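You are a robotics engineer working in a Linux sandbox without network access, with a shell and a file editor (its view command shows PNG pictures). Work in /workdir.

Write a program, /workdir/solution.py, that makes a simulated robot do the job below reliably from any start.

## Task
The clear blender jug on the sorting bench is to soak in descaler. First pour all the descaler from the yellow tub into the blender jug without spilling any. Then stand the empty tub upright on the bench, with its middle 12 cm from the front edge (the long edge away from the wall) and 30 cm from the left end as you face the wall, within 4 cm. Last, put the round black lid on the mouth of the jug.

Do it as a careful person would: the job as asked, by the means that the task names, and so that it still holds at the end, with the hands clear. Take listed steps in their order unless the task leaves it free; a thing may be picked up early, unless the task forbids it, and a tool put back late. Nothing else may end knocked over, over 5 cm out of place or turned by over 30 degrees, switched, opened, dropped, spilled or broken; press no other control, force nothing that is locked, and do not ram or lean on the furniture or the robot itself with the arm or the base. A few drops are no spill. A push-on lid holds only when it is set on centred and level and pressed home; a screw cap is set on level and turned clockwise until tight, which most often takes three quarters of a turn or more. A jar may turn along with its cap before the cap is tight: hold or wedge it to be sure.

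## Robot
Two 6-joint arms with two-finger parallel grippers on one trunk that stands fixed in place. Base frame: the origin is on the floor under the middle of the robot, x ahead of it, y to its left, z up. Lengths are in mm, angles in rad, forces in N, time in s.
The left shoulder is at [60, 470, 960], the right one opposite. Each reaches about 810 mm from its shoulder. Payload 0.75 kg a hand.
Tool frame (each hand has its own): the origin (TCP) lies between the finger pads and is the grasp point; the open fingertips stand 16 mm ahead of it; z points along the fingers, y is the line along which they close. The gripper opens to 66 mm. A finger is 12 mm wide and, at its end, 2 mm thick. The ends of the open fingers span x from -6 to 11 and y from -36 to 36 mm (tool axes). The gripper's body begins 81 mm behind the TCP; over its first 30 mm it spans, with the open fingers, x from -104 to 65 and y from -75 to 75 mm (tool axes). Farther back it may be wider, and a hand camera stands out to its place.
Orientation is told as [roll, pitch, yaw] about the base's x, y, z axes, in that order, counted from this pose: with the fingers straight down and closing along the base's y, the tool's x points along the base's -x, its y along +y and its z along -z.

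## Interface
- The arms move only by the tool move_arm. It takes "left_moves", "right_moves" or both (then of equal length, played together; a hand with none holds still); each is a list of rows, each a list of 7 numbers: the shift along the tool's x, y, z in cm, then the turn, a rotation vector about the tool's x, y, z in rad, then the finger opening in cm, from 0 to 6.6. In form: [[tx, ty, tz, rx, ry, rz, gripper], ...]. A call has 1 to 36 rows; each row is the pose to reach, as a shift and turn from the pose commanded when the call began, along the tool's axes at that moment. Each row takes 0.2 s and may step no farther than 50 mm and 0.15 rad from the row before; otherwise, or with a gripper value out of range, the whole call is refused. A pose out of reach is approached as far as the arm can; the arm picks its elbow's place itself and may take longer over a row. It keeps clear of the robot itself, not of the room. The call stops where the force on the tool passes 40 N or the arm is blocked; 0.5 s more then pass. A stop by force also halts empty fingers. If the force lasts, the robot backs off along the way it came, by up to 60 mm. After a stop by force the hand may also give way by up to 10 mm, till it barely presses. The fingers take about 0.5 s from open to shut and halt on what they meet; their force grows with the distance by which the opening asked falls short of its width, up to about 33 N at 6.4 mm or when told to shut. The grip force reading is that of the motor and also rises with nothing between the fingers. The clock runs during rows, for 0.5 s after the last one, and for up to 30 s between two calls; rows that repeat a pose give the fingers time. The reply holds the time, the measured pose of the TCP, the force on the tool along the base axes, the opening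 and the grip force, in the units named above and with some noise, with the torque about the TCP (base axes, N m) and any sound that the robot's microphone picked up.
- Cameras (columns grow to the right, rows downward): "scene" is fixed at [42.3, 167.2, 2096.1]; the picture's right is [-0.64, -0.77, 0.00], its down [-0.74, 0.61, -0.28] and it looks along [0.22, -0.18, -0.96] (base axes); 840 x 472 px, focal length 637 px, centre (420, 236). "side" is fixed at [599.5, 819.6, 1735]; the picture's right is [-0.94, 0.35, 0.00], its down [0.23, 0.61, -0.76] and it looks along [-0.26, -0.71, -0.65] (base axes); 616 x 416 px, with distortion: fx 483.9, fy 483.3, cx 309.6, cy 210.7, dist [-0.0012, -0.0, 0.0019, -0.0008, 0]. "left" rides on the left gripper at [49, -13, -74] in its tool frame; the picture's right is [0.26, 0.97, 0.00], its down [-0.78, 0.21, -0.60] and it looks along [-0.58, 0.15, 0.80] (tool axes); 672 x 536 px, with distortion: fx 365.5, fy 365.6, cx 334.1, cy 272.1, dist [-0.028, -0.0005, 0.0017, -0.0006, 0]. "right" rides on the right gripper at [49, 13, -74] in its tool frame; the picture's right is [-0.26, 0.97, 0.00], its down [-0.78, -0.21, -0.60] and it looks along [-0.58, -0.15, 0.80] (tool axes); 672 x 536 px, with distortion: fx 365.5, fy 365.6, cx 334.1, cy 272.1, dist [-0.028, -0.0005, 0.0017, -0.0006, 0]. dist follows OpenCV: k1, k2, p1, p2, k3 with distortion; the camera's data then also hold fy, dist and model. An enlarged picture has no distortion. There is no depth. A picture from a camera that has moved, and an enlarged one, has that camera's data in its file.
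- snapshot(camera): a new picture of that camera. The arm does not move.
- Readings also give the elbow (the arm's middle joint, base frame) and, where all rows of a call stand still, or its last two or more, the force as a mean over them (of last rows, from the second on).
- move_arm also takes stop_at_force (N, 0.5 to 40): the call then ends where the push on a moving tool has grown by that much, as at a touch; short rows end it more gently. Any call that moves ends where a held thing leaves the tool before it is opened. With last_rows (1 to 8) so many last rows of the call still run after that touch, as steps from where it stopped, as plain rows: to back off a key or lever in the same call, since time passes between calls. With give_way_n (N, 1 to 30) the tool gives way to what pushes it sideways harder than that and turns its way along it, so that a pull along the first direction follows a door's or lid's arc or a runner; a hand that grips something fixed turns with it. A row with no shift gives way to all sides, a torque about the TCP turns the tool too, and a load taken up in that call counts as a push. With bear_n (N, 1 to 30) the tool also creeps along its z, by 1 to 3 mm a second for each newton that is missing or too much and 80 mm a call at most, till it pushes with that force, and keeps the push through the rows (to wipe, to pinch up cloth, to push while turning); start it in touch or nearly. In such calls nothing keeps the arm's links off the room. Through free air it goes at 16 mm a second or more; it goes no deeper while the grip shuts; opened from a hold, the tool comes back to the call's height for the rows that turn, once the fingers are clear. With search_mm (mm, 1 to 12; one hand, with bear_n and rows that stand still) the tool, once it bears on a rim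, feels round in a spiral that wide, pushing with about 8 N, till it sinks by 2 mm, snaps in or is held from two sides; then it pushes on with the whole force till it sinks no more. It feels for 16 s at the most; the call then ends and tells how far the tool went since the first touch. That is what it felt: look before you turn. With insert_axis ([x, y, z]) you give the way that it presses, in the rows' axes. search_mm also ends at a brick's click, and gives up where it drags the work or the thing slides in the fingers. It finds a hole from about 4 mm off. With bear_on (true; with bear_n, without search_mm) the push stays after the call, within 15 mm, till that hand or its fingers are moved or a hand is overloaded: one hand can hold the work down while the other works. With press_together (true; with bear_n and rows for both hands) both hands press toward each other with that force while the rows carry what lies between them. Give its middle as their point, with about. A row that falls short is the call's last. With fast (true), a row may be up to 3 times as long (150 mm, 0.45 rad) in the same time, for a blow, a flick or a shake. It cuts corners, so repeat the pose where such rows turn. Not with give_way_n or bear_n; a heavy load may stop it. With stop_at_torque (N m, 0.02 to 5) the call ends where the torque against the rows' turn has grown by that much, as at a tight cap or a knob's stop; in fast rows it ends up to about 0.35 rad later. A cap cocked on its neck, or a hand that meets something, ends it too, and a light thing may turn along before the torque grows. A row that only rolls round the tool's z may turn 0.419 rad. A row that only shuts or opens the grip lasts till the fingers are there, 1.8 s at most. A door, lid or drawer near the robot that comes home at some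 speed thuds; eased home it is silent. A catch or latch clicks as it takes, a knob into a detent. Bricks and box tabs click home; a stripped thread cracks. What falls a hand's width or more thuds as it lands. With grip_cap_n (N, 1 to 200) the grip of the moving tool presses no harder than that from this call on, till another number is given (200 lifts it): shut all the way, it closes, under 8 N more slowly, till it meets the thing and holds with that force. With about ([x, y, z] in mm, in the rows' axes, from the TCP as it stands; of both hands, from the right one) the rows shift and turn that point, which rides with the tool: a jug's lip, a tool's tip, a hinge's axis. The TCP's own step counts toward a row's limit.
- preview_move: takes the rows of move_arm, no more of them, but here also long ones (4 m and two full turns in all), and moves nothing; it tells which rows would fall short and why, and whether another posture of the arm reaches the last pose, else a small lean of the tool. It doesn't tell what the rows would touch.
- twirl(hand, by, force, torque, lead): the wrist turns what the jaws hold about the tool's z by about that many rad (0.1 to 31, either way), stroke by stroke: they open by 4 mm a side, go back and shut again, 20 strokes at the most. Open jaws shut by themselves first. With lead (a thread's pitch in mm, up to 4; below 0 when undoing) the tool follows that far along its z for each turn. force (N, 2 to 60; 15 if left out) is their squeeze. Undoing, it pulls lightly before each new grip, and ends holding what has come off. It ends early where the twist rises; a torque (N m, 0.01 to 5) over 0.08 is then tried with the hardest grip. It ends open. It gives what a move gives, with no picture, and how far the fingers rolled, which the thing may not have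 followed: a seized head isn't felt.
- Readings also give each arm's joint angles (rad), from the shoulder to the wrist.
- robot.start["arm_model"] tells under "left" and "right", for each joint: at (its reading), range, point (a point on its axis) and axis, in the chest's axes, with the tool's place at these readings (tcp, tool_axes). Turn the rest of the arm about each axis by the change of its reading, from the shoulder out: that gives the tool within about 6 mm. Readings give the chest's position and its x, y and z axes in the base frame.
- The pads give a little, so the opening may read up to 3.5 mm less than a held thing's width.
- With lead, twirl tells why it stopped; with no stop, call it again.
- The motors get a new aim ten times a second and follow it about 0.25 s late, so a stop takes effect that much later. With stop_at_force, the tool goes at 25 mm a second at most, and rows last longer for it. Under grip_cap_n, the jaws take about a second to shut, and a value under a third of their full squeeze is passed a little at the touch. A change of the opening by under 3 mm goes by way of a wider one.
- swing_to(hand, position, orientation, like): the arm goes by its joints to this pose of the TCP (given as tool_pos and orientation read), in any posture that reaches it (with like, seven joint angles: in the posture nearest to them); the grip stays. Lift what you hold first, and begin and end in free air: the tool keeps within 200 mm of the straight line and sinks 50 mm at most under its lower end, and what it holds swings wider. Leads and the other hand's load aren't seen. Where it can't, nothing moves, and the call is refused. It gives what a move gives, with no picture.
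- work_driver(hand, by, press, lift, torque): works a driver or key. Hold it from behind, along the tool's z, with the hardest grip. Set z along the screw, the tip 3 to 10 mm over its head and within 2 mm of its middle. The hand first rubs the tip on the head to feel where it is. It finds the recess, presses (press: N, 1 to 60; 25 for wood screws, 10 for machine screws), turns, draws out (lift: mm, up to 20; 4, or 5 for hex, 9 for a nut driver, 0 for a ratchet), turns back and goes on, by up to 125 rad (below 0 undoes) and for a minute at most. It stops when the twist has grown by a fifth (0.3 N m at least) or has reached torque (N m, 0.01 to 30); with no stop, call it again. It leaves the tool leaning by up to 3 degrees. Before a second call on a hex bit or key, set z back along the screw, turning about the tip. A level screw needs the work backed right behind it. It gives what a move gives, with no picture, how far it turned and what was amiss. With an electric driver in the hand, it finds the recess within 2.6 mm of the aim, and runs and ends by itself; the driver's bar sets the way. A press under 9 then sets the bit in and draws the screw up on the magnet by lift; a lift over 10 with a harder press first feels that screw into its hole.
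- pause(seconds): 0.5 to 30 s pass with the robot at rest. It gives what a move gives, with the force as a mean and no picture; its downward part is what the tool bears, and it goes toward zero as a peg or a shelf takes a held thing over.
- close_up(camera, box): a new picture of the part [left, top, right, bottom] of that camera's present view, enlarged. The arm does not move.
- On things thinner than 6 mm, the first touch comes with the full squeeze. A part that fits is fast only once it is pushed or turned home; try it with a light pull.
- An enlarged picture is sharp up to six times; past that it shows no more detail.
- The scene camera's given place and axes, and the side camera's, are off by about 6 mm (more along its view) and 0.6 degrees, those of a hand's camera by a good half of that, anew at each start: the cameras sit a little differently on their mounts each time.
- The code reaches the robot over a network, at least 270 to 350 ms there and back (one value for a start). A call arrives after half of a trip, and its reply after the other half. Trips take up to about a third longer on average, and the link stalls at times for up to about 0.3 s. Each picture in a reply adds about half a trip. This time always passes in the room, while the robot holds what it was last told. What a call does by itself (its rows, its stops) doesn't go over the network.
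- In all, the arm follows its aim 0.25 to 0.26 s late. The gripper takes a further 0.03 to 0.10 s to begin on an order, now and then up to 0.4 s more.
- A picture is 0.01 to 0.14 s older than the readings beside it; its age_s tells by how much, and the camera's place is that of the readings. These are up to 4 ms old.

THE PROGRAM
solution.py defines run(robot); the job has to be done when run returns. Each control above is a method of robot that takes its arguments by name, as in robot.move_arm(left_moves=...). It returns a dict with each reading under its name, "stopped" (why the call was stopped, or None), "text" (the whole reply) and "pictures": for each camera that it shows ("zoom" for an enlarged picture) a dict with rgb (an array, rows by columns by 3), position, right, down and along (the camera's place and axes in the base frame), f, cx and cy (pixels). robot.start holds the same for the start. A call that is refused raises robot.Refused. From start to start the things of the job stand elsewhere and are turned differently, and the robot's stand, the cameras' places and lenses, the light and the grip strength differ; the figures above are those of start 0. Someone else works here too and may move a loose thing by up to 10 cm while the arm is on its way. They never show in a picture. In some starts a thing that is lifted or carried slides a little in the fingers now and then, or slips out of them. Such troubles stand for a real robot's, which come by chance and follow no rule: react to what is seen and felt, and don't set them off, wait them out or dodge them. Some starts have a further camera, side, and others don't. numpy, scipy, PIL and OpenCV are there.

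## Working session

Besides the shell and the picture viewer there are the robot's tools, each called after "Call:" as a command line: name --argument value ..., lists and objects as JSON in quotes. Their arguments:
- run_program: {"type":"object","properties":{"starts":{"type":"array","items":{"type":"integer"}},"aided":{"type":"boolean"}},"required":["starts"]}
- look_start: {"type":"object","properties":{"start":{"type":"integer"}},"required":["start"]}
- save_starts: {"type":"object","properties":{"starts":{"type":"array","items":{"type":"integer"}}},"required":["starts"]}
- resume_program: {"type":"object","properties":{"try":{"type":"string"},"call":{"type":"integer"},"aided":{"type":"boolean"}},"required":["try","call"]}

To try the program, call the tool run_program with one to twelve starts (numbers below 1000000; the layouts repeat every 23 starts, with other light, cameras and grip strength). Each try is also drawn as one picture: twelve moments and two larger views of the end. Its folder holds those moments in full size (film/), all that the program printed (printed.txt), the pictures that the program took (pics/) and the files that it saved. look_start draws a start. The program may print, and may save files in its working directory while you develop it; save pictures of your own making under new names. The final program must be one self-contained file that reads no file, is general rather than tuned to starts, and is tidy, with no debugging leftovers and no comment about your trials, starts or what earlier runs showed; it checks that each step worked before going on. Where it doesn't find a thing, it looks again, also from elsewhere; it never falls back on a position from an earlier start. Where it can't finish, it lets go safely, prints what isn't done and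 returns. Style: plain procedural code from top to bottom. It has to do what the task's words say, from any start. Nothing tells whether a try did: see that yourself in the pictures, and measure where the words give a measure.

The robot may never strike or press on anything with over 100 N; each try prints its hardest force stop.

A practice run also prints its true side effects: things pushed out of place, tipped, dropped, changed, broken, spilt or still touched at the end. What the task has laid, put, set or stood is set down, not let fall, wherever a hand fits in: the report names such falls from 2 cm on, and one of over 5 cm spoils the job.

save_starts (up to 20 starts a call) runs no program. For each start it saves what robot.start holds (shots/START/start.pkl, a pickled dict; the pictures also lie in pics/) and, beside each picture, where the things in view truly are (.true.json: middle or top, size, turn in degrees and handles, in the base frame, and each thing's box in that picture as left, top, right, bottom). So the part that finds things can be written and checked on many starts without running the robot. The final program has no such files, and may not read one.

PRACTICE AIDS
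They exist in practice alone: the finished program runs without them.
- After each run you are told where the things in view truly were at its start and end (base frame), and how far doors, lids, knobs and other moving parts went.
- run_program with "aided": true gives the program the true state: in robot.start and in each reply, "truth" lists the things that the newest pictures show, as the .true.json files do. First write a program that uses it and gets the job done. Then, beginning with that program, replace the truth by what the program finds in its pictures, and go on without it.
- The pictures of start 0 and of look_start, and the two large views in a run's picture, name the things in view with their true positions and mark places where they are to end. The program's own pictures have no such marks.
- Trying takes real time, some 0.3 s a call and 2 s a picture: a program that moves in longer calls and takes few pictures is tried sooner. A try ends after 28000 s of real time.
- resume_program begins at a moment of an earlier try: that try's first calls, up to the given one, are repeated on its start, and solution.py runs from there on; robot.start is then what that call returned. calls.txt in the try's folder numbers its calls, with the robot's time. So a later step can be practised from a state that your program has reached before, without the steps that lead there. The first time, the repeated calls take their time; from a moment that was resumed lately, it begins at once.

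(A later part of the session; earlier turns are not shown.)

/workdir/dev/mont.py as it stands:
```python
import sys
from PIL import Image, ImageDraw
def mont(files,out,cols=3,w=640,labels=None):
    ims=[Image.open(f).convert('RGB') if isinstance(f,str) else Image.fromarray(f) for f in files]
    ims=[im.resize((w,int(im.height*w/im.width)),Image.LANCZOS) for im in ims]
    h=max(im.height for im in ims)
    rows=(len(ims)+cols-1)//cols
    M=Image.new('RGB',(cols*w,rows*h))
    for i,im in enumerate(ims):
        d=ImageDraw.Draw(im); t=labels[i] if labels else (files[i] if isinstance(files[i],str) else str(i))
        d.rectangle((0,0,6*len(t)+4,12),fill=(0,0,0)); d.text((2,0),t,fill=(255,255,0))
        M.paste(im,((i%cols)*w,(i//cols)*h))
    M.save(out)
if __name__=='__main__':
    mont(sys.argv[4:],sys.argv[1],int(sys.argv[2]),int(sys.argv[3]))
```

```bash
cd /workdir; sed -n '/== aim_tub/,/== stand_tub/p' runs/039_start68/log.txt | cut -c1-220; cat runs/039_start68/printed.txt
```

```text
== aim_tub #71
pour rating 0.95 (0, np.float64(-112.0), array([10., 10., 10., 10., 10., 10., 10.]))
== carry #71
   #72 left n3 t206.8 [293.9 -94.6 963.3] miss [-0.3  0.8  2.2] 0.4 F [  0.4   2.6 -11.3] w 2.5 33.2 
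   #73 left n23 t221.2 [ 251.   -35.6 1202.8] miss [-4.3 -2.  -3.3] 1.0 F [ -0.6  -2.1 -13.1] w 2.5 32.9 
   #74 left n23 t226.7 [ 160.2  189.9 1201.3] miss [ 2.5  2.1 -1. ] 0.9 F [  3.1 -10.2   8.6] w 2.5 33.2 
 fit #75 tub hand q 0.31 n 72 d [ 0.3 -0.   0.2] [0.  0.4 0. ] at [21.6 48.  17. ] tilt 129.4 TRUE [ 184.  211. 1154.] yaw -59.0 tilt 15
 fit #75 tub hand q 0.33 n 73 d [ 1.5 -0.1  0.5] [ 0.1  1.1 -0. ] at [22.8 47.9 17.4] tilt 128.7 TRUE [ 184.  211. 1154.] yaw -59.0 tilt 15
 fit #75 tub hand q 0.54 n 69 d [ 6.1 -0.4  1. ] [ 0.1  3.2 -0.1] at [27.3 47.7 17.9] tilt 126.5 TRUE [ 184.  211. 1154.] yaw -59.0 tilt 15
 fit #75 tub hand q 0.53 n 67 d [ 7.9 -0.4  1. ] [-0.   3.1 -0.3] at [29.1 47.7 17.8] tilt 126.6 TRUE [ 184.  211. 1154.] yaw -59.0 tilt 15
check_hold False: held tub [ 192.8  214.3 1164. ] tilt 14.2 TRUE [ 184.  211. 1154.] yaw -59.0 tilt 15 bias [ 1.3 -0.   0.1] shift [ 6.5 -2.5  0. ]
 fit #76 tub scene q 1.00 n 98 d [-7.3 -1.2  2. ] [ 1.9  1.4 -0.1] at [ 185.5  213.1 1166. ] tilt 15.3 TRUE [ 184.  211. 1153.] yaw -59.0 tilt 15
align_scene True: held tub [ 192.8  214.3 1164. ] tilt 14.2 TRUE [ 184.  211. 1153.] yaw -59.0 tilt 15 bias [ 1.3 -0.   0.1] shift [13.8 -1.3  0. ]
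== jug_has_stayed #76
 fit #77 cone scene q 1.00 n 56 d [-1.4  1.1 -0. ] [ 0. -0.  0.] at [308.7 146.4 963. ] tilt 0.0 TRUE [297.9 138.9 963. ] yaw -61.0 tilt 0
 fit #77 rim scene q 0.91 n 80 d [ 1.4 -1.2 -0. ] [ 0. -0.  0.] at [310.1 145.2 963. ] tilt 0.0 TRUE [297.9 138.9 963. ] yaw -61.0 tilt 0
   #78 left n9 t233.9 [ 188.1  146.2 1204.1] miss [-1.9  0.6  1.8] 0.5 F [ -5.2   8.9 -13.5] w 2.5 33.0 
== tip #78
   #79 left n17 t238.1 [ 215.3  151.  1224.3] miss [0.3 1.  1.6] 0.4 F [ -8.3   5.9 -13.8] w 2.5 33.1 
lip tilt 33 true 33 [ 11.3   3.  101.6]
 fit #81 tub hand q 0.31 n 71 d [ 0.9 -0.1  0.3] [ 0.   0.6 -0. ] at [22.2 48.  17.2] tilt 129.1 TRUE [ 225.  170. 1169.] yaw -62.0 tilt 33
 fit #81 tub hand q 0.46 n 68 d [ 3.5 -0.3  0.8] [ 0.   1.8 -0.1] at [24.7 47.8 17.6] tilt 128.0 TRUE [ 225.  170. 1169.] yaw -62.0 tilt 33
 fit #81 tub hand q 0.48 n 71 d [ 5.7 -0.4  1. ] [ 0.   2.8 -0.1] at [27.  47.7 17.9] tilt 127.0 TRUE [ 225.  170. 1169.] yaw -62.0 tilt 33
 fit #81 tub hand q 1.00 n 54 d [13.4 -0.2  7.7] [ 0.3  3.4 -0.4] at [34.6 47.9 24.6] tilt 126.3 TRUE [ 225.  170. 1169.] yaw -62.0 tilt 33
check_hold True: held tub [ 224.9  173.6 1165.2] tilt 34.7 TRUE [ 225.  170. 1169.] yaw -62.0 tilt 33 bias [ 1.3 -0.   0.1] shift [13.8 -1.3  0. ]
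 fit #82 tub scene q 0.97 n 93 d [12.5  2.3  0.1] [-0.1 -1.2  1. ] at [ 237.5  176.  1165.3] tilt 33.5 TRUE [ 225.  170. 1169.] yaw -62.0 tilt 33
align_scene True: held tub [ 224.9  173.6 1165.2] tilt 34.7 TRUE [ 225.  170. 1169.] yaw -62.0 tilt 33 bias [ 1.3 -0.   0.1] shift [ 1.3 -3.6  0. ]
== jug_has_stayed #82
 fit #83 cone scene q 0.00 n 0 d [0. 0. 0.] [0. 0. 0.] at [297.6 142.9 963. ] tilt 0.0 TRUE [297.9 138.9 963. ] yaw -61.0 tilt 0
 fit #83 cone scene q 0.00 n 0 d [0. 0. 0.] [0. 0. 0.] at [297.6 142.9 963. ] tilt 0.0 TRUE [297.9 138.9 963. ] yaw -61.0 tilt 0
 fit #83 cone scene q 0.00 n 0 d [0. 0. 0.] [0. 0. 0.] at [297.6 142.9 963. ] tilt 0.0 TRUE [297.9 138.9 963. ] yaw -61.0 tilt 0
 fit #83 rim scene q 0.87 n 52 d [-0.1 -0.1  0. ] [ 0. -0.  0.] at [297.5 142.7 963. ] tilt 0.0 TRUE [297.9 138.9 963. ] yaw -61.0 tilt 0
   #84 left n5 t244.3 [ 214.7  148.1 1233. ] miss [ 4.3 -0.9 -2.3] 0.4 F [ 5.6 -4.3 -1.1] w 2.5 33.0 
   #85 left n3 t245.8 [ 210.4  148.9 1234.5] miss [ 0.  -0.1 -0.8] 0.2 F [ 9.1 -9.5  9.6] w 2.5 33.2 
== tip #85
   #86 left n10 t248.7 [ 227.4  153.8 1239. ] miss [-2.9  1.3  1.9] 0.4 F [-10.    6.  -16.3] w 2.5 32.2 
lip tilt 43 true 42 [12.4  1.7 99.7]
 fit #88 tub hand q 0.98 n 52 d [ 0.   0.1 -0.3] [-0.  -0.3  0. ] at [34.7 48.  24.3] tilt 126.6 TRUE [ 228.  169. 1181.] yaw -62.0 tilt 42
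check_hold True: held tub [ 227.9  172.8 1177.9] tilt 43.1 TRUE [ 228.  169. 1181.] yaw -62.0 tilt 42 bias [ 1.3 -0.   0.1] shift [ 1.3 -3.6  0. ]
 fit #89 tub scene q 0.98 n 128 d [-0.1 -0.8  0.6] [ 0.4 -1.6  0.9] at [ 227.8  172.  1178.5] tilt 41.4 TRUE [ 228.  169. 1182.] yaw -62.0 tilt 42
align_scene True: held tub [ 227.9  172.8 1177.9] tilt 43.1 TRUE [ 228.  169. 1182.] yaw -62.0 tilt 42 bias [ 1.3 -0.   0.1] shift [ 1.4 -2.8  0. ]
== jug_has_stayed #89
 fit #90 cone scene q 0.00 n 0 d [0. 0. 0.] [0. 0. 0.] at [297.7 143.6 963. ] tilt 0.0 TRUE [297.9 138.9 963. ] yaw -61.0 tilt 0
 fit #90 cone scene q 0.00 n 0 d [0. 0. 0.] [0. 0. 0.] at [297.7 143.6 963. ] tilt 0.0 TRUE [297.9 138.9 963. ] yaw -61.0 tilt 0
 fit #90 cone scene q 0.00 n 0 d [0. 0. 0.] [0. 0. 0.] at [297.7 143.6 963. ] tilt 0.0 TRUE [297.9 138.9 963. ] yaw -61.0 tilt 0
 fit #90 rim scene q 0.89 n 63 d [-0.1 -0.   0. ] [0. 0. 0.] at [297.6 143.6 963. ] tilt 0.0 TRUE [297.9 138.9 963. ] yaw -61.0 tilt 0
   #91 left n3 t253.5 [ 229.8  153.5 1238.7] miss [-0.5  0.8  1.8] 0.4 F [ -6.8   3.9 -10.7] w 2.5 33.1 
== empty_tub #91
== tip #91
   #92 left n23 t259.1 [ 250.5  156.  1234.9] miss [ 0.4 -0.2 -1. ] 0.3 F [-10.7   5.3 -15.1] w 2.5 33.1 
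lip tilt 55 true 53 [19.5  0.8 80.3]
 fit #94 tub hand q 0.98 n 51 d [ 0.1  0.  -0.6] [-0.  -0.1  0. ] at [34.8 48.1 23.8] tilt 126.7 TRUE [ 240.  170. 1177.] yaw -65.0 tilt 53
check_hold True: held tub [ 238.6  174.1 1174.8] tilt 54.8 TRUE [ 240.  170. 1177.] yaw -65.0 tilt 53 bias [ 1.3 -0.   0.1] shift [ 1.4 -2.8  0. ]
 fit #95 tub scene q 1.00 n 120 d [ 0.6 -0.6  0.4] [ 0.1 -1.3  0.9] at [ 239.2  173.5 1175.2] tilt 53.5 TRUE [ 240.  170. 1177.] yaw -65.0 tilt 53
align_scene True: held tub [ 238.6  174.1 1174.8] tilt 54.8 TRUE [ 240.  170. 1177.] yaw -65.0 tilt 53 bias [ 1.3 -0.   0.1] shift [ 0.8 -2.3  0. ]
== tip #95
   #96 left n21 t266.4 [ 260.   157.8 1234. ] miss [-0.4 -0.4  1.7] 0.5 F [ 0.1 -2.2  3.1] w 2.5 33.3 
lip tilt 66 true 64 [ 9.9 -0.4 68.7]
 fit #98 tub hand q 1.00 n 50 d [-0.   0.1 -0.4] [-0.   0.2  0. ] at [34.8 48.2 23.3] tilt 126.4 TRUE [ 238.  169. 1177.] yaw -69.0 tilt 64
check_hold True: held tub [ 237.3  173.9 1176.6] tilt 65.9 TRUE [ 238.  169. 1177.] yaw -69.0 tilt 64 bias [ 1.3 -0.   0.1] shift [ 0.8 -2.3  0. ]
 fit #99 tub scene q 1.00 n 122 d [-0.4 -0.2  0.3] [-0.5 -1.3  1.1] at [ 236.9  173.7 1176.8] tilt 64.7 TRUE [ 238.  169. 1177.] yaw -69.0 tilt 64
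align_scene True: held tub [ 237.3  173.9 1176.6] tilt 65.9 TRUE [ 238.  169. 1177.] yaw -69.0 tilt 64 bias [ 1.3 -0.   0.1] shift [ 1.2 -2.1  0. ]
== tip #99
   #100 left n30 t275.5 [ 275.8  161.2 1223.2] miss [-0.5  0.3  0.4] 0.4 F [ 0.4 -1.3  3.4] w 2.3 33.5 
lip tilt 82 true 81 [-4.1  0.9 48.2]
 fit #102 tub hand q 0.96 n 56 d [-0.5  0.2 -0. ] [0. 0. 0.] at [34.3 48.4 23.3] tilt 126.4 TRUE [ 239.  170. 1173.] yaw -75.0 tilt 81
check_hold True: held tub [ 238.2  174.5 1173.5] tilt 82.3 TRUE [ 239.  170. 1173.] yaw -75.0 tilt 81 bias [ 1.3 -0.   0.1] shift [ 1.2 -2.1  0. ]
 fit #103 tub scene q 1.00 n 121 d [-0.  -0.   0.4] [ 0.3 -1.8  0.8] at [ 238.2  174.5 1173.8] tilt 80.6 TRUE [ 239.  170. 1173.] yaw -75.0 tilt 81
align_scene True: held tub [ 238.2  174.5 1173.5] tilt 82.3 TRUE [ 239.  170. 1173.] yaw -75.0 tilt 81 bias [ 1.3 -0.   0.1] shift [ 1.3 -2.   0. ]
== tip #103
   #104 left n20 t282.7 [ 294.7  164.4 1216.3] miss [-0.4 -0.1  2. ] 0.8 F [-14.    4.   -9.1] w 2.3 33.4 
   #105 left n20 t287.6 [ 316.   167.8 1208.3] miss [ 0.5 -0.3  0.2] 0.4 F [ 0.3 -1.   2.6] w 2.3 33.1 
lip tilt 104 true 102 [-5.1  1.  34.5]
 fit #108 tub hand q 0.98 n 52 d [-0.3  0.2  0.5] [ 0.  -0.1  0. ] at [33.9 48.6 23.8] tilt 126.6 TRUE [ 264.  174. 1173.] yaw -84.0 tilt 102
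check_hold True: held tub [ 263.   178.4 1173.6] tilt 103.9 TRUE [ 264.  174. 1173.] yaw -84.0 tilt 102 bias [ 1.3 -0.   0.1] shift [ 1.3 -2.   0. ]
 fit #109 tub scene q 0.97 n 154 d [-0.7  0.1  0.1] [ 1.  -1.   0.9] at [ 262.4  178.5 1173.7] tilt 102.7 TRUE [ 264.  174. 1173.] yaw -84.0 tilt 102
align_scene True: held tub [ 263.   178.4 1173.6] tilt 103.9 TRUE [ 264.  174. 1173.] yaw -84.0 tilt 102 bias [ 1.3 -0.   0.1] shift [ 1.9 -2.1  0. ]
   #110 left n3 t296.1 [ 316.7  168.1 1213.3] miss [ 0.4 -0.1 -2. ] 0.6 F [-12.2   3.3  -9.9] w 2.3 33.0 
== tip #110
   #111 left n24 t301.7 [ 260.9  158.6 1241.9] miss [ 3.9  0.7 -0.6] 0.9 F [ 4.5 -0.8 -5.2] w 2.3 33.0 
   #112 left n24 t307.4 [ 178.1  141.6 1222.6] miss [-3.  -3.  -1.4] 0.5 F [ 5.5 -9.6 10. ] w 2.3 33.0 
lip tilt 15 true 14 [-14.1  -2.4 131.5]
 fit #114 tub hand q 1.00 n 50 d [ 1.2 -0.3  0.3] [ 0.   0.4 -0. ] at [35.1 48.2 24.2] tilt 126.1 TRUE [ 204.  161. 1175.] yaw -58.0 tilt 14
check_hold True: held tub [ 206.6  166.3 1170.4] tilt 15.0 TRUE [ 204.  161. 1175.] yaw -58.0 tilt 14 bias [ 1.3 -0.   0.1] shift [ 1.9 -2.1  0. ]
liquid False
== stand_tub #115
real 2708 s, calls 209
```

```bash
cd /workdir; python3 dev/mont.py out/m1.png 2 700 runs/039_start62/fit205_cone.jpg runs/039_start62/fit206_lid.jpg runs/039_start68/fit095_tub.jpg runs/039_start68/fit099_tub.jpg runs/039_start68/fit103_tub.jpg runs/039_start68/fit109_tub.jpg; ls runs/039_start68 | head -100 | tr '\n' ' '
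```

```text
calls.txt film film.png fit000_fingers.jpg fit000_fingers.pkl fit002_tub.jpg fit002_tub.pkl fit003_cone.jpg fit003_cone.pkl fit003_rim.jpg fit003_rim.pkl fit004_lid.jpg fit004_lid.pkl fit007_tub.jpg fit007_tub.pkl fit008_tub.jpg fit008_tub.pkl fit012_tub.jpg fit012_tub.pkl fit014_tub.jpg fit014_tub.pkl fit016_tub.jpg fit016_tub.pkl fit019_tub.jpg fit019_tub.pkl fit021_tub.jpg fit021_tub.pkl fit022_tub.jpg fit022_tub.pkl fit025_tub.jpg fit025_tub.pkl fit026_tub.jpg fit026_tub.pkl fit048_tub.jpg fit048_tub.pkl fit049_cone.jpg fit049_cone.pkl fit049_rim.jpg fit049_rim.pkl fit050_lid.jpg fit050_lid.pkl fit053_tub.jpg fit053_tub.pkl fit054_tub.jpg fit054_tub.pkl fit059_tub.jpg fit059_tub.pkl fit061_tub.jpg fit061_tub.pkl fit063_tub.jpg fit063_tub.pkl fit067_tub.jpg fit067_tub.pkl fit070_tub.jpg fit070_tub.pkl fit071_tub.jpg fit071_tub.pkl fit075_tub.jpg fit075_tub.pkl fit076_tub.jpg fit076_tub.pkl fit077_cone.jpg fit077_cone.pkl fit077_rim.jpg fit077_rim.pkl fit081_tub.jpg fit081_tub.pkl fit082_tub.jpg fit082_tub.pkl fit083_cone.jpg fit083_cone.pkl fit083_rim.jpg fit083_rim.pkl fit088_tub.jpg fit088_tub.pkl fit089_tub.jpg fit089_tub.pkl fit090_cone.jpg fit090_cone.pkl fit090_rim.jpg fit090_rim.pkl fit094_tub.jpg fit094_tub.pkl fit095_tub.jpg fit095_tub.pkl fit098_tub.jpg fit098_tub.pkl fit099_tub.jpg fit099_tub.pkl fit102_tub.jpg fit102_tub.pkl fit103_tub.jpg fit103_tub.pkl fit108_tub.jpg fit108_tub.pkl fit109_tub.jpg fit109_tub.pkl fit114_tub.jpg fit114_tub.pkl fit119_tub.jpg 
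```

View /workdir/out/m1.png

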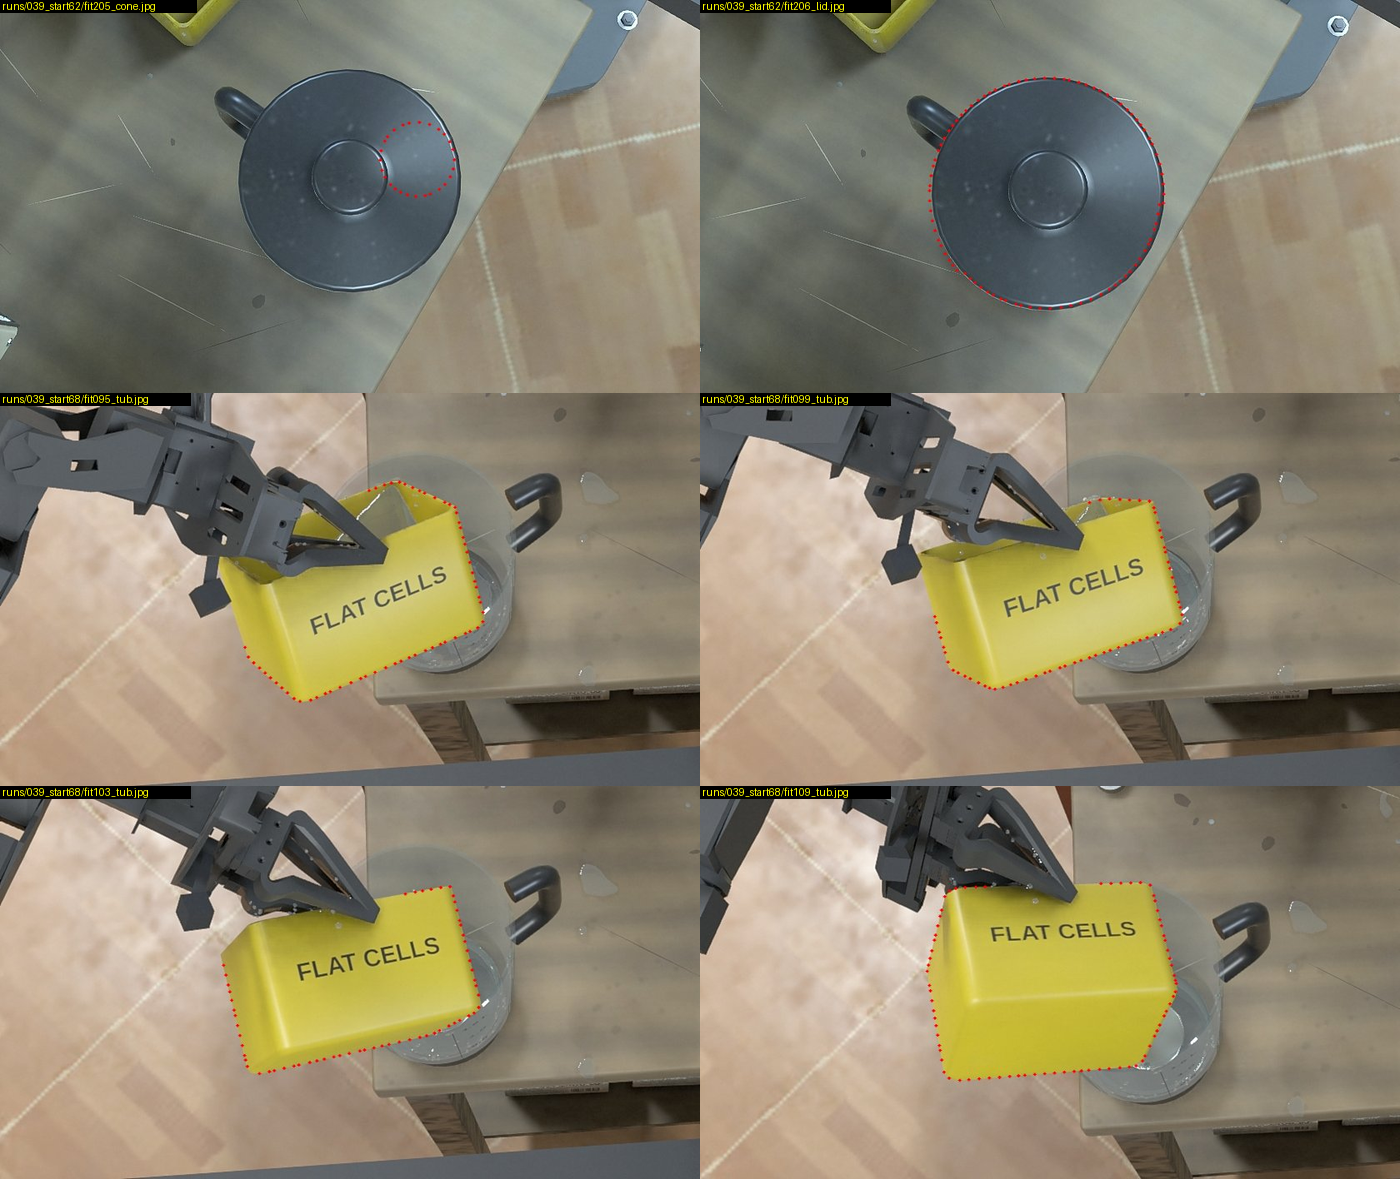

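```bash
cd /workdir; python3 dev/mont.py out/m1.png 2 700 runs/039_start68/fit003_cone.jpg runs/039_start68/fit049_cone.jpg runs/039_start68/fit077_cone.jpg runs/039_start68/fit090_cone.jpg runs/039_start68/fit048_tub.jpg runs/039_start68/fit071_tub.jpg; sed -n '1,/== aim_tub/p' runs/039_start68/log.txt | grep -v 'fit #' | cut -c1-200
```

```text
== pour_descaler #0
== go_home #0
survey tub [ 383.5 -103.   860. ] yaw 102 TRUE [ 387. -112.  900.] yaw -78.0 tilt 0
survey bench [ 471.9 -157.9  860. ] yaw -0 
survey jug [296.3 146.5 860. ] yaw -66 TRUE [297.9 138.9 963. ] yaw -61.0 tilt 0
survey lid [600.   18.3 860. ] yaw 0 TRUE [603.  10. 879.] yaw 157.0 tilt 0
survey scale [ 374.4 -331.1  860. ] yaw -0 
choose tub 50 (0.27, 'left', array([ 63.6, -16. ,  68. ]), 'lean 49', 'dn', array([ 354.2,  232. , 1128.7]))
choose tub 8 (0.9, 'right', array([ 0. , 48.6, 68. ]), 'lean 0', 'dn', array([312.5, -96.5, 890. ]))
== pick_up #4
== travel #4
   #5 right n25 t39.7 [ 383.1  -93.3 1023.2] miss [ 1.7 -0.5  1. ] 0.2 F [-15.4 -19.3  -8.3] w 39.9 0.0 
   #6 right n3 t41.1 [ 381.6  -92.  1019.1] miss [ 0.2  0.8 -3.1] 0.3 F [16.4 18.5  5.7] w 39.9 0.1 
sight tub [ 387.  -110.4  898.4] TRUE [ 387. -112.  900.] yaw -78.0 tilt 0 bias [ 1.2 -0.6 -0.3]
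== travel #8
   #9 right n3 t45.8 [ 340.1 -121.8 1007.1] miss [ 0.7 -1.3  0.7] 0.5 F [13.9 16.2  5.1] w 39.9 0.0 
   #10 right n3 t47.3 [ 338.2 -120.7 1008.2] miss [-1.2 -0.2  1.8] 0.3 F [-10.2 -14.1  -5.1] w 39.9 0.1 
   #11 right n5 t49.2 [ 339.1 -120.3  980.6] miss [-0.3  0.2 -0.8] 0.2 F [3.1 2.8 5.9] w 39.9 0.0 
sight tub [ 386.3 -110.4  898.4] TRUE [ 387. -112.  900.] yaw -78.0 tilt 0 bias [ 1.3 -0.5 -0. ]
   #13 right n5 t51.9 [ 338.5 -121.   951.4] miss [-0.3 -0.4 -0. ] 0.4 F [2.4 2.6 6.1] w 39.9 0.1 
sight tub [ 386.3 -110.8  899.1] TRUE [ 387. -112.  900.] yaw -78.0 tilt 0 bias [ 1.3 -0.5 -0.1]
   #15 right n3 t54.3 [ 338.8 -120.7  933.3] miss [0.1 0.2 0.2] 0.2 F [1.7 2.6 7.2] w 39.9 0.1 
sight tub [ 386.2 -110.6  898.8] TRUE [ 387. -112.  900.] yaw -78.0 tilt 0 bias [ 1.3 -0.5 -0.1]
   #17 right n3 t56.5 [ 338.6 -121.   926.4] miss [-0.  -0.3 -0.4] 0.3 F [2.8 3.2 7.2] w 39.9 0.0 
   #18 right n4 t58.4 [ 338.8 -121.   925. ] miss [ 0.2  0.  -1.4] 0.3 F [ 4.8  6.8 11.1] w 2.5 32.9 
check_hold True: held tub [ 385.8 -110.5  898.7] tilt 0.1 TRUE [ 387. -112.  900.] yaw -78.0 tilt 0 bias [ 1.3 -0.5 -0.1] shift [ 3.8 -7.8  0. ]
   #20 right n6 t61.3 [ 338.5 -121.5  947.7] miss [-0.3 -0.5 -7.3] 1.5 F [ -0.5  -0.2 -12.8] w 2.5 32.6 
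check_hold True: held tub [ 385.  -111.3  919.9] tilt 1.4 TRUE [ 386. -113.  921.] yaw -78.0 tilt 2 bias [ 1.3 -0.5 -0.1] shift [ 3.8 -7.8  0. ]
align_scene True: held tub [ 385.  -111.3  919.9] tilt 1.4 TRUE [ 386. -113.  922.] yaw -78.0 tilt 2 bias [ 1.3 -0.5 -0.1] shift [ 2.1 -7.   0. ]
== put_down #22
== carry #22
   #23 right n3 t65.8 [ 338.9 -121.2  954. ] miss [0.4 0.3 0.3] 0.1 F [ -1.5  -1.  -12.9] w 2.5 33.6 
   #24 right n22 t75.7 [ 284.2 -100.9  961.6] miss [-0.2 -0.   4.9] 1.2 F [ -8.6 -16.   -6. ] w 2.5 32.9 
check_hold True: held tub [315.4 -63.6 935.3] tilt 0.8 TRUE [316. -65. 937.] yaw -40.0 tilt 0 bias [ 1.3 -0.5 -0.1] shift [ 2.1 -7.   0. ]
align_scene True: held tub [315.4 -63.6 935.3] tilt 0.8 TRUE [316. -65. 937.] yaw -40.0 tilt 0 bias [ 1.3 -0.5 -0.1] shift [ 2.3 -7.4  0. ]
   #27 right n3 t78.9 [ 285.2 -100.1  945.9] miss [0.8 0.8 1. ] 0.5 F [2.2 3.2 4.4] w 2.5 32.7 
== lower #27
   #28 right n1 t80.0 [ 284.9 -100.6  943.6] miss [-0.3 -0.5  0.2] 0.0 F [2.9 3.3 4.4] w 2.5 33.3 
   #29 right n1 t81.0 [ 284.7 -100.9  940.3] miss [-0.2 -0.3 -0.8] 0.0 F [2.7 3.5 4. ] w 2.5 33.1 
   #30 right n1 t82.2 [ 284.7 -100.8  938. ] miss [0.  0.1 0.2] 0.0 F [1.5 3.1 5. ] w 2.5 33.4 
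   #31 right n1 t83.2 [ 284.7 -100.4  935.8] miss [0.  0.4 0.3] 0.1 F [1.5 2.9 3.9] w 2.5 33.0 
   #32 right n1 t84.3 [ 284.4 -100.8  932.8] miss [-0.3 -0.4 -0.5] 0.0 F [1.2 3.  4.3] w 2.5 33.4 
   #33 right n1 t85.4 [ 285.  -100.1  930.9] miss [0.6 0.7 0.6] 0.1 F [2.  2.5 4.5] w 2.5 33.0 
   #34 right n1 t86.5 [ 284.7 -100.6  928.9] miss [-0.3 -0.5  0.5] 0.0 F [2.9 3.1 4.3] w 2.5 33.0 
   #35 right n1 t87.6 [ 284.9 -100.   926.4] miss [0.2 0.6 0. ] 0.1 F [2.8 3.3 4.1] w 2.5 33.3 
   #36 right n1 t88.7 [285.2 -99.7 925.2] miss [0.3 0.3 1.3] 0.2 F [3.6 5.7 8.1] w 2.5 33.5 
   #37 right n1 t89.7 [285.5 -99.3 925.1] miss [0.3 0.4 2.4] 0.2 F [ 4.3  8.9 17.1] w 2.5 32.8 
   #38 right n1 t90.8 [285.6 -99.  925.2] miss [0.1 0.3 2.6] 0.2 F [ 4.   6.3 17.3] w 2.5 32.4 
   #39 right n1 t91.9 [285.8 -98.8 925.2] miss [0.2 0.2 2.5] 0.4 F [ 4.6  7.7 20.4] w 2.5 32.3 
lowered True: held tub [316.5 -60.8 899.3] tilt 1.3 TRUE [317. -63. 900.] yaw -39.0 tilt 0 bias [ 1.3 -0.5 -0.1] shift [ 2.3 -7.4  0. ]
== let_go #40
   #41 right n4 t95.2 [285.6 -98.9 925.3] miss [-0.2 -0.1  0.1] 0.0 F [ 0.  -1.1  0.6] w 39.7 0.1 
   #42 right n3 t96.7 [ 284.4 -100.5  927.6] miss [-1.2 -1.6 -5.7] 0.9 F [-3.2 -5.  -8.7] w 39.7 0.2 
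   #43 right n3 t98.2 [285.5 -99.9 929.9] miss [-0.1 -1.  -3.4] 0.5 F [ 1.3  3.6 -5.3] w 39.7 0.1 
   #44 right n11 t101.2 [ 284.7 -102.2 1010.4] miss [ 1.  -0.6  0.5] 0.5 F [-1.  -2.3 -9.9] w 39.7 0.1 
== go_home #44
== travel #44
   #45 right n23 t108.0 [ 300.  -469.6 1153.8] miss [-0.5  0.4 -4.3] 1.2 F [11.3  0.9  8.8] w 39.7 0.0 
   #46 right n3 t109.5 [ 300.3 -472.2 1159.2] miss [-0.2 -2.2  1.1] 0.3 F [ -1.5  -2.7 -10.7] w 39.7 0.0 
survey tub [315.9 -61.2 860. ] yaw 141 TRUE [317. -63. 900.] yaw -39.0 tilt 0
survey bench [ 474.3 -165.4  860. ] yaw -0 
survey jug [298.6 139.1 860. ] yaw -66 TRUE [297.9 138.9 963. ] yaw -61.0 tilt 0
survey lid [602.4  10.9 860. ] yaw 0 TRUE [603.  10. 879.] yaw 157.0 tilt 0
survey scale [ 376.7 -338.5  860. ] yaw -0 
choose tub 50 (0.96, 'left', array([-2. , 48.6, 68. ]), 'lean 49', 'dn', array([ 200.4,  162.3, 1126. ]))
== pick_up #50
== travel #50
   #51 left n31 t150.6 [ 210.1   27.  1040.4] miss [ 1.7  0.1 -5.6] 1.1 F [  3.7 -15.9   3.2] w 39.9 0.0 
   #52 left n3 t152.1 [ 207.3   27.4 1044.6] miss [-1.1  0.5 -1.4] 0.5 F [ 0.9 -0.9 -9.8] w 39.9 0.1 
sight tub [322.2 -56.1 894.5] TRUE [317. -63. 900.] yaw -39.0 tilt 0 bias [ 1.2  0.  -0.2]
== travel #54
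   #55 left n14 t163.2 [255.1 -63.3 985.8] miss [ 1.8 -0.7  1.9] 0.2 F [  3.7 -20.3  -0.6] w 39.9 0.2 
   #56 left n3 t164.7 [252.4 -62.8 983.3] miss [-0.9 -0.2 -0.6] 0.3 F [  3.4 -19.4  -0.5] w 39.9 0.0 
   #57 left n4 t166.4 [263.3 -72.7 969.6] miss [-2.4  0.   4.9] 0.9 F [-4.7 16.5  1.4] w 39.9 0.1 
   #58 left n3 t167.8 [265.8 -72.9 966.1] miss [ 0.1 -0.2  1.4] 0.2 F [-3.  15.9  0.2] w 39.9 0.1 
sight tub [322.4 -57.3 899.3] TRUE [317. -63. 900.] yaw -39.0 tilt 0 bias [ 1.2 -0.   0.1]
   #60 left n5 t170.8 [280.6 -85.6 944.7] miss [-0.2  0.4 -1.8] 0.3 F [-4.8 17.5  1.7] w 39.9 0.0 
sight tub [321.9 -57.2 898.7] TRUE [317. -63. 900.] yaw -39.0 tilt 0 bias [ 1.3 -0.   0.1]
   #62 left n3 t173.3 [289.4 -95.7 932.1] miss [-0.3 -2.1  0.8] 0.3 F [-4.2 18.9  0.2] w 39.9 0.2 
sight tub [321.6 -57.1 898.7] TRUE [317. -63. 900.] yaw -39.0 tilt 0 bias [ 1.3 -0.   0.1]
   #64 left n3 t175.8 [292.9 -96.  929.4] miss [ 0.5 -0.   2.7] 0.2 F [-4.1  8.   2.4] w 39.9 0.0 
   #65 left n3 t177.3 [292.6 -94.5 924.8] miss [ 0.2  1.5 -1.9] 0.1 F [ 0.3 -3.6  6. ] w 39.9 0.0 
   #66 left n4 t179.6 [292.7 -94.6 924.1] miss [ 0.1 -0.1 -0.7] 0.2 F [-1.  -2.5  6. ] w 2.5 33.1 
check_hold True: held tub [322.4 -56.3 898.5] tilt 0.3 TRUE [318. -62. 900.] yaw -39.0 tilt 0 bias [ 1.3 -0.   0.1] shift [ 8.4 -2.3  0. ]
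   #68 left n6 t182.7 [292.5 -91.9 938.6] miss [ -0.2   2.7 -15.5] 2.1 F [  0.6   0.4 -12.4] w 2.5 32.9 
   #69 left n3 t184.1 [294.2 -95.4 955.1] miss [ 1.5 -0.8  1. ] 0.5 F [ 2.  -9.2 -8.6] w 2.5 32.6 
check_hold True: held tub [323.9 -57.6 927.9] tilt 0.9 TRUE [320. -64. 931.] yaw -40.0 tilt 1 bias [ 1.3 -0.   0.1] shift [ 8.4 -2.3  0. ]
align_scene True: held tub [323.9 -57.6 927.9] tilt 0.9 TRUE [319. -64. 932.] yaw -40.0 tilt 1 bias [ 1.3 -0.   0.1] shift [ 6.5 -2.5  0. ]
== aim_tub #71
```

View /workdir/out/m1.png

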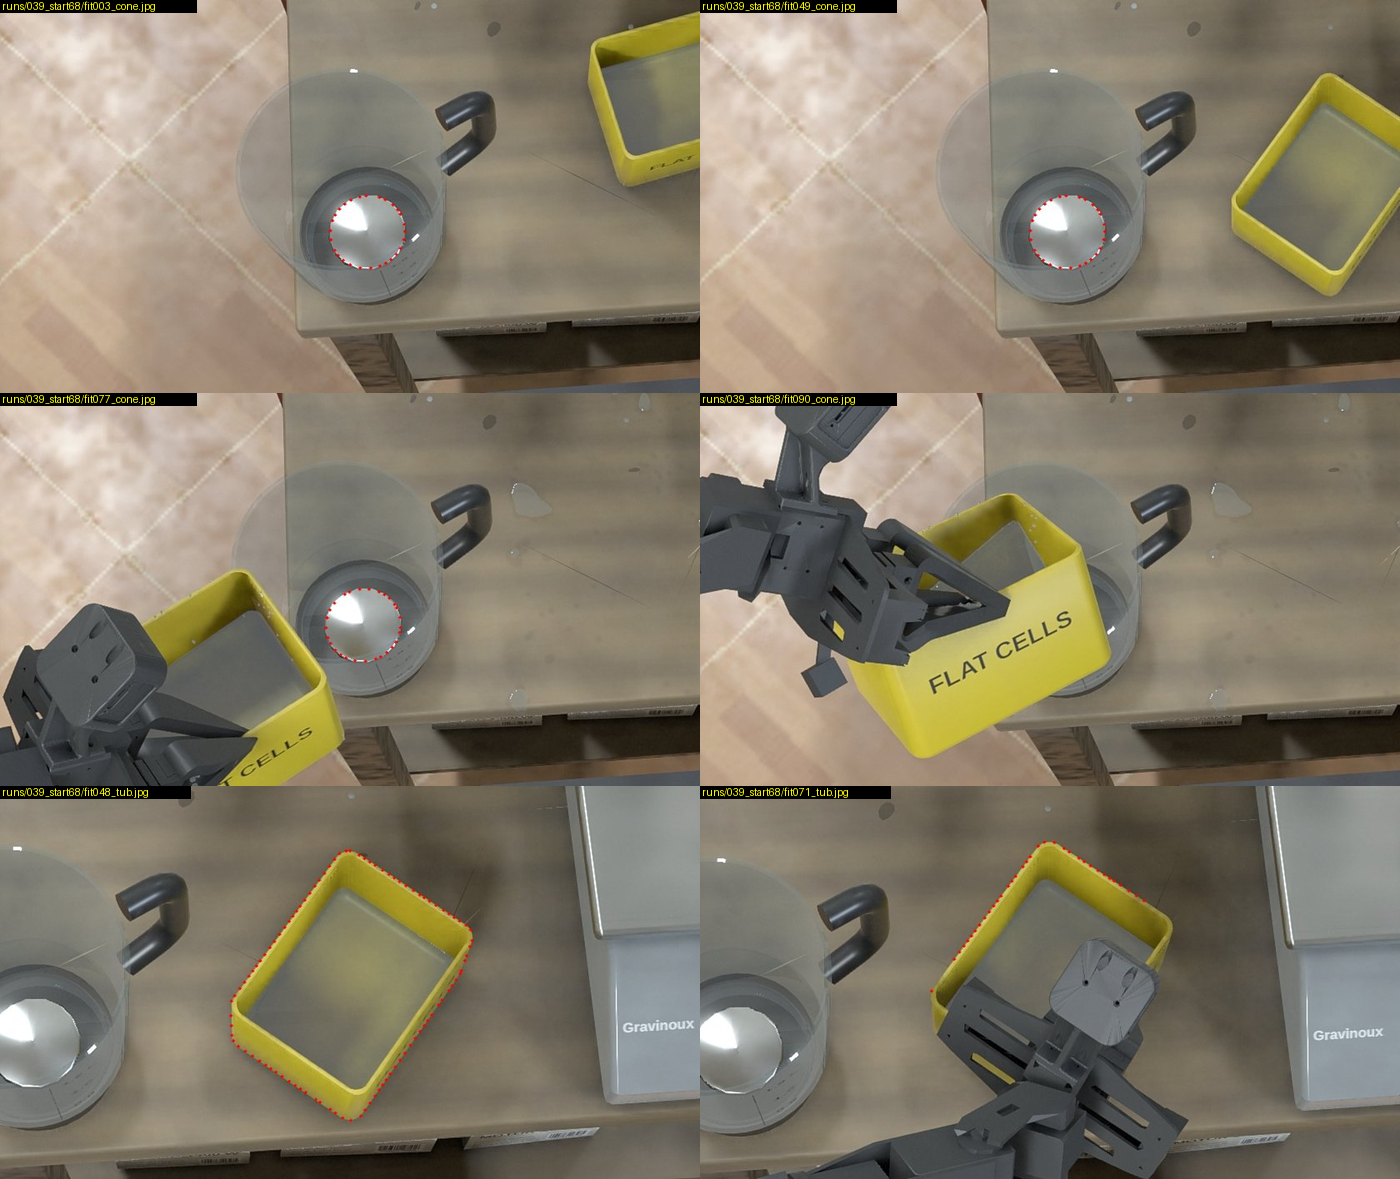

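```bash
cd /workdir; cat dev/slides.py; for r in 033 034 035 036 037 038 039; do python3 dev/slides.py $r 2>/dev/null | grep -i tub | cut -c1-150; done | head -120; ls runs | tail -80 | tr '\n' ' '
```

```text
import sys,re,glob,numpy as np
for r in sys.argv[1:]:
  for f in sorted(glob.glob(f'runs/{r}*/log.txt')):
    L=open(f).read().split('\n'); print('==',f); w0=None
    for i,l in enumerate(L):
        if l.startswith('check_hold'):
            p=L[i-1]; m=re.search(r' d \[(.*?)\] \[(.*?)\]',p)
            d,a=[np.array(x.split(),float) for x in m.groups()]
            if np.hypot(d[0],d[2])>2.5 or abs(a[1])>2.5 or 'False' in l: print(p[:150])
        m=re.search(r'#(\d+) .* w ([\d.]+) ([\d.]+)',l)
        if m and l.startswith('   #'):
            w,F=float(m[2]),float(m[3])
            if w0 and w0[1]>15 and w<60 and abs(w-40)>1 and (abs(w-w0[0])>.25 or F<15): print('   width',m[1],w0,(w,F))
            w0=(w,F)
 fit #69 tub hand q 0.93 n 46 d [4.1 0.6 2.4] [-0.1  0.5  0.1] at [ 42.  -63.3   7.1] tilt 131.2 TRUE [ 265.  112. 1188.] yaw 20.0 tilt 17
 fit #52 tub hand q 0.70 n 87 d [-2.5  0.4 -0.3] [-0.  -1.6  0. ] at [ 23.  -48.5  18.2] tilt 132.4 TRUE [ 361.  237. 1177.] yaw -81.0 tilt 66
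 fit #62 tub hand q 0.91 n 80 d [-2.2 -0.1  1.2] [ 0.1 -3.  -0.1] at [ 23.4 -49.   20.9] tilt 136.0 TRUE [ 339.  226. 1172.] yaw -68.0 tilt 102
 fit #68 tub hand q 0.94 n 80 d [ 4.1 -0.4  5.2] [-0.1 -2.4 -0.1] at [ 27.5 -49.4  26.1] tilt 138.4 TRUE [ 394.  248. 1169.] yaw -92.0 tilt 15
 fit #73 tub hand q 0.96 n 75 d [ 3.  -0.1  2.8] [-0.1 -0.3 -0. ] at [ 30.5 -49.5  28.9] tilt 138.6 TRUE [355. -45. 931.] yaw 10.0 tilt 2
 fit #49 tub hand q 0.80 n 83 d [ 0.4 -0.4  2.7] [0.1 2.5 0.5] at [ 31.3 -63.9  13.1] tilt 126.6 TRUE [ 275.   85. 1172.] yaw 34.0 tilt 57
 fit #57 tub hand q 0.51 n 82 d [ 2.2 -0.1 -1.1] [-0.   1.1 -0.1] at [ 32.8 -63.9   9.9] tilt 127.7 TRUE [ 276.   84. 1167.] yaw 44.0 tilt 83
 fit #20 tub hand q 0.88 n 54 d [ 7.   0.9 12.8] [0.3 4.8 0.6] at [ 7.5 49.2 40.3] tilt 174.8 TRUE [ 389. -111.  905.] yaw 105.0 tilt 0
 fit #26 tub hand q 0.92 n 60 d [1.1 0.3 4. ] [0.1 1.8 0. ] at [ 0.  63.2 32.4] tilt 178.0 TRUE [ 363. -123.  929.] yaw 0.0 tilt 3
 fit #94 tub hand q 0.63 n 68 d [-2.   0.6  4.7] [ 0.2  1.6 -0.2] at [29.7 63.4 13. ] tilt 128.1 TRUE [ 419.   30. 1179.] yaw -21.0 tilt 56
 fit #98 tub hand q 0.16 n 70 d [-1.5  0.3 -2.4] [-0.1  1.4 -0. ] at [30.  63.2  6. ] tilt 128.3 TRUE [ 421.   32. 1179.] yaw -28.0 tilt 67
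 fit #94 tub hand q 0.51 n 49 d [-0.6  0.1 -0.6] [0.  0.5 0. ] at [19.8 62.2 22.5] tilt 144.5 TRUE [ 379.   98. 1190.] yaw 162.0 tilt 65
 fit #98 tub hand q 0.21 n 48 d [-1.8  0.9 -1.6] [-0.2 -1.1 -0.1] at [18.5 63.  21.5] tilt 146.1 TRUE [ 382.  101. 1184.] yaw 149.0 tilt 81
 fit #110 tub hand q 0.91 n 50 d [ 3.4 -0.4  4.2] [ 0.1  1.2 -0.1] at [22.3 62.5 26.2] tilt 144.0 TRUE [ 352.   71. 1177.] yaw -177.0 tilt 13
 fit #75 tub hand q 0.53 n 67 d [ 7.9 -0.4  1. ] [-0.   3.1 -0.3] at [29.1 47.7 17.8] tilt 126.6 TRUE [ 184.  211. 1154.] yaw -59.0 tilt 15
 fit #81 tub hand q 1.00 n 54 d [13.4 -0.2  7.7] [ 0.3  3.4 -0.4] at [34.6 47.9 24.6] tilt 126.3 TRUE [ 225.  170. 1169.] yaw -62.0 tilt 33
 fit #119 tub hand q 0.92 n 75 d [11.2 -1.8 12.6] [ 0.9 -3.5 -0.9] at [46.3 46.4 36.7] tilt 129.6 TRUE [340. -97. 918.] yaw -39.0 tilt 5
011_start4 011_start5 011_start6 011_start7 011_start8 011_start9 012_start0 013_start1 013_start2 013_start3 013_start6 014_start1 014_start2 014_start3 014_start5 014_start6 014_start8 015_start1 015_start2 015_start3 015_start6 016_start6 017_start1 018_start2 018_start3 018_start4 018_start5 018_start7 018_start8 019_start3 019_start4 020_start3 020_start4 020_start9 021_start7 022_start10 022_start16 022_start18 022_start19 022_start22 022_start9 023_start11 023_start12 023_start13 023_start14 023_start15 023_start17 023_start20 023_start21 023_start25 023_start26 024_start12 024_start14 025_start14 026_start14 027_start14 028_start14 029_start14 030_start14 031_start14 032_start14 033_start14 034_start14 035_start14 036_start14 037_start14 038_start26 038_start47 039_start46 039_start48 039_start49 039_start50 039_start51 039_start52 039_start53 039_start54 039_start62 039_start64 039_start67 039_start68 
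```

```bash
cd /workdir; sed -n 70,80p runs/039_start68/calls.txt | cut -c1-400; ls runs/039_start68/film runs/039_start68/pics | head -40
```

```text
70 184.6 s snapshot
71 185.5 s close_up
72 206.8 s move_arm
73 221.2 s move_arm
74 226.7 s move_arm
75 227.1 s snapshot
76 229.2 s close_up
77 230.2 s close_up
78 233.9 s move_arm
79 238.1 s move_arm
80 238.5 s snapshot
runs/039_start68/film:
00_0s.png
01_46s.png
02_76s.png
03_92s.png
04_151s.png
05_207s.png
06_238s.png
07_276s.png
08_327s.png
09_367s.png
10_434s.png
11_481s.png

runs/039_start68/pics:
000_left.json
000_left.png
000_right.json
000_right.png
000_scene.json
000_scene.png
000_side.json
000_side.png
001_scene.json
001_scene.png
002_zoom.json
002_zoom.png
003_zoom.json
003_zoom.png
005_zoom.json
005_zoom.png
009_zoom.json
009_zoom.png
010_right.json
010_right.png
015_right.json
015_right.png
018_right.json
018_right.png
020_right.json
```

```bash
cd /workdir; python3 dev/mont.py out/m1.png 3 500 runs/039_start68/fit070_tub.jpg runs/039_start68/fit075_tub.jpg runs/039_start68/fit081_tub.jpg runs/039_start68/fit114_tub.jpg runs/039_start68/fit119_tub.jpg runs/039_start68/fit120_tub.jpg; sed -n '/== stand_tub #115/,/== let_go/p' runs/039_start68/log.txt | cut -c1-200 | head -40
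```

```text
== stand_tub #115
== put_down #115
== carry #115
   #116 left n3 t310.8 [ 176.5  143.2 1228.8] miss [-1.6  1.6  0.2] 0.3 F [ -1.3   9.7 -14.7] w 2.3 33.4 
   #117 left n26 t320.6 [ 243.2  -57.3 1220.9] miss [ 0.2 -0.5  1. ] 0.5 F [ -3.   19.9 -14.3] w 2.1 32.9 
   #118 left n26 t326.7 [ 315.2 -127.7  973.7] miss [ 1.1 -0.8  1.5] 0.5 F [-3.7 20.4 -1.7] w 2.1 33.2 
 fit #119 tub hand q 0.12 n 52 d [-0.4 -0.1  0.1] [0. 0. 0.] at [34.7 48.2 24.2] tilt 126.1 TRUE [340. -97. 918.] yaw -39.0 tilt 5
 fit #119 tub hand q 0.17 n 51 d [-0.9 -0.2  0.2] [0. 0. 0.] at [34.2 48.1 24.3] tilt 126.1 TRUE [340. -97. 918.] yaw -39.0 tilt 5
 fit #119 tub hand q 0.24 n 54 d [-2.  -0.6  0.5] [0.1 0.1 0.1] at [33.1 47.7 24.6] tilt 126.0 TRUE [340. -97. 918.] yaw -39.0 tilt 5
 fit #119 tub hand q 0.92 n 75 d [11.2 -1.8 12.6] [ 0.9 -3.5 -0.9] at [46.3 46.4 36.7] tilt 129.6 TRUE [340. -97. 918.] yaw -39.0 tilt 5
check_hold True: held tub [346.7 -93.  915. ] tilt 3.5 TRUE [340. -97. 918.] yaw -39.0 tilt 5 bias [ 1.3 -0.   0.1] shift [ 1.9 -2.1  0. ]
 fit #120 tub scene q 1.00 n 49 d [-6.9  2.1  0.3] [-0.1  0.4  0.3] at [339.9 -90.9 915.3] tilt 3.5 TRUE [340. -98. 919.] yaw -39.0 tilt 5
align_scene True: held tub [346.7 -93.  915. ] tilt 3.5 TRUE [340. -98. 919.] yaw -39.0 tilt 5 bias [ 1.3 -0.   0.1] shift [ 8.8 -4.2  0. ]
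   #121 left n3 t330.3 [ 311.5 -129.   979. ] miss [-3.1 -2.3  3.3] 0.9 F [-6.1 23.9 -3.7] w 2.1 33.0 
   #122 left n3 t331.8 [ 314.6 -127.4  977. ] miss [-0.  -0.7  1.3] 0.2 F [-1.1  4.2  2.1] w 2.1 33.1 
== lower #122
   #123 left n1 t332.9 [ 314.7 -126.3  972.2] miss [ 0.1  1.1 -2.3] 0.6 F [-0.2 -7.   2.8] w 2.1 33.2 
   #124 left n1 t334.0 [ 315.1 -126.7  972.2] miss [ 0.4 -0.4  2.5] 0.3 F [-0.8 -2.8  4.5] w 2.3 33.2 
   #125 left n1 t335.1 [ 315.5 -127.1  969.9] miss [ 0.4 -0.4  0.2] 0.1 F [ 0.6 -4.4  5. ] w 2.3 32.7 
   #126 left n1 t336.2 [ 315.1 -126.9  967.6] miss [-0.4  0.2  0.2] 0.2 F [ 0.3 -4.1  4.2] w 2.3 32.9 
   #127 left n1 t337.3 [ 315.1 -127.2  964.6] miss [ 0.  -0.3 -0.5] 0.1 F [ 0.1 -3.3  4.6] w 2.3 32.8 
   #128 left n1 t338.3 [ 315.5 -127.7  961.9] miss [ 0.4 -0.5 -0.2] 0.0 F [ 0.2 -5.1  5.2] w 2.3 32.5 
   #129 left n1 t339.4 [ 315.5 -127.5  960.1] miss [0.  0.2 0.7] 0.1 F [ 0.1 -3.6  5.2] w 2.3 32.7 
   #130 left n1 t340.4 [ 315.7 -127.2  957.7] miss [0.2 0.3 0.1] 0.1 F [ 0.8 -4.7  4.5] w 2.3 32.7 
   #131 left n1 t341.6 [ 315.9 -127.5  956.2] miss [ 0.2 -0.3  1. ] 0.1 F [-0.2 -2.2  4.7] w 2.3 33.4 
   #132 left n1 t342.6 [ 315.9 -127.4  954. ] miss [0.  0.1 0.3] 0.2 F [ 0.6 -4.7  6.3] w 2.1 33.2 
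   #133 left n1 t343.7 [ 316.  -127.7  953. ] miss [ 0.1 -0.3  1.5] 0.1 F [-0.4  3.2  5.9] w 2.1 32.7 
   #134 left n1 t344.8 [ 316.4 -128.4  952.7] miss [ 0.4 -0.7  2.2] 0.2 F [-1.5  1.4  7. ] w 2.1 33.7 
   #135 left n1 t345.9 [ 317.  -129.2  952.9] miss [ 0.6 -0.8  2.7] 0.4 F [ 0.1 -2.8  8. ] w 2.1 32.8 
lowered True: held tub [348.  -92.3 895.2] tilt 1.1 TRUE [341. -95. 900.] yaw -40.0 tilt 0 bias [ 1.3 -0.   0.1] shift [ 8.8 -4.2  0. ]
== let_go #136
```

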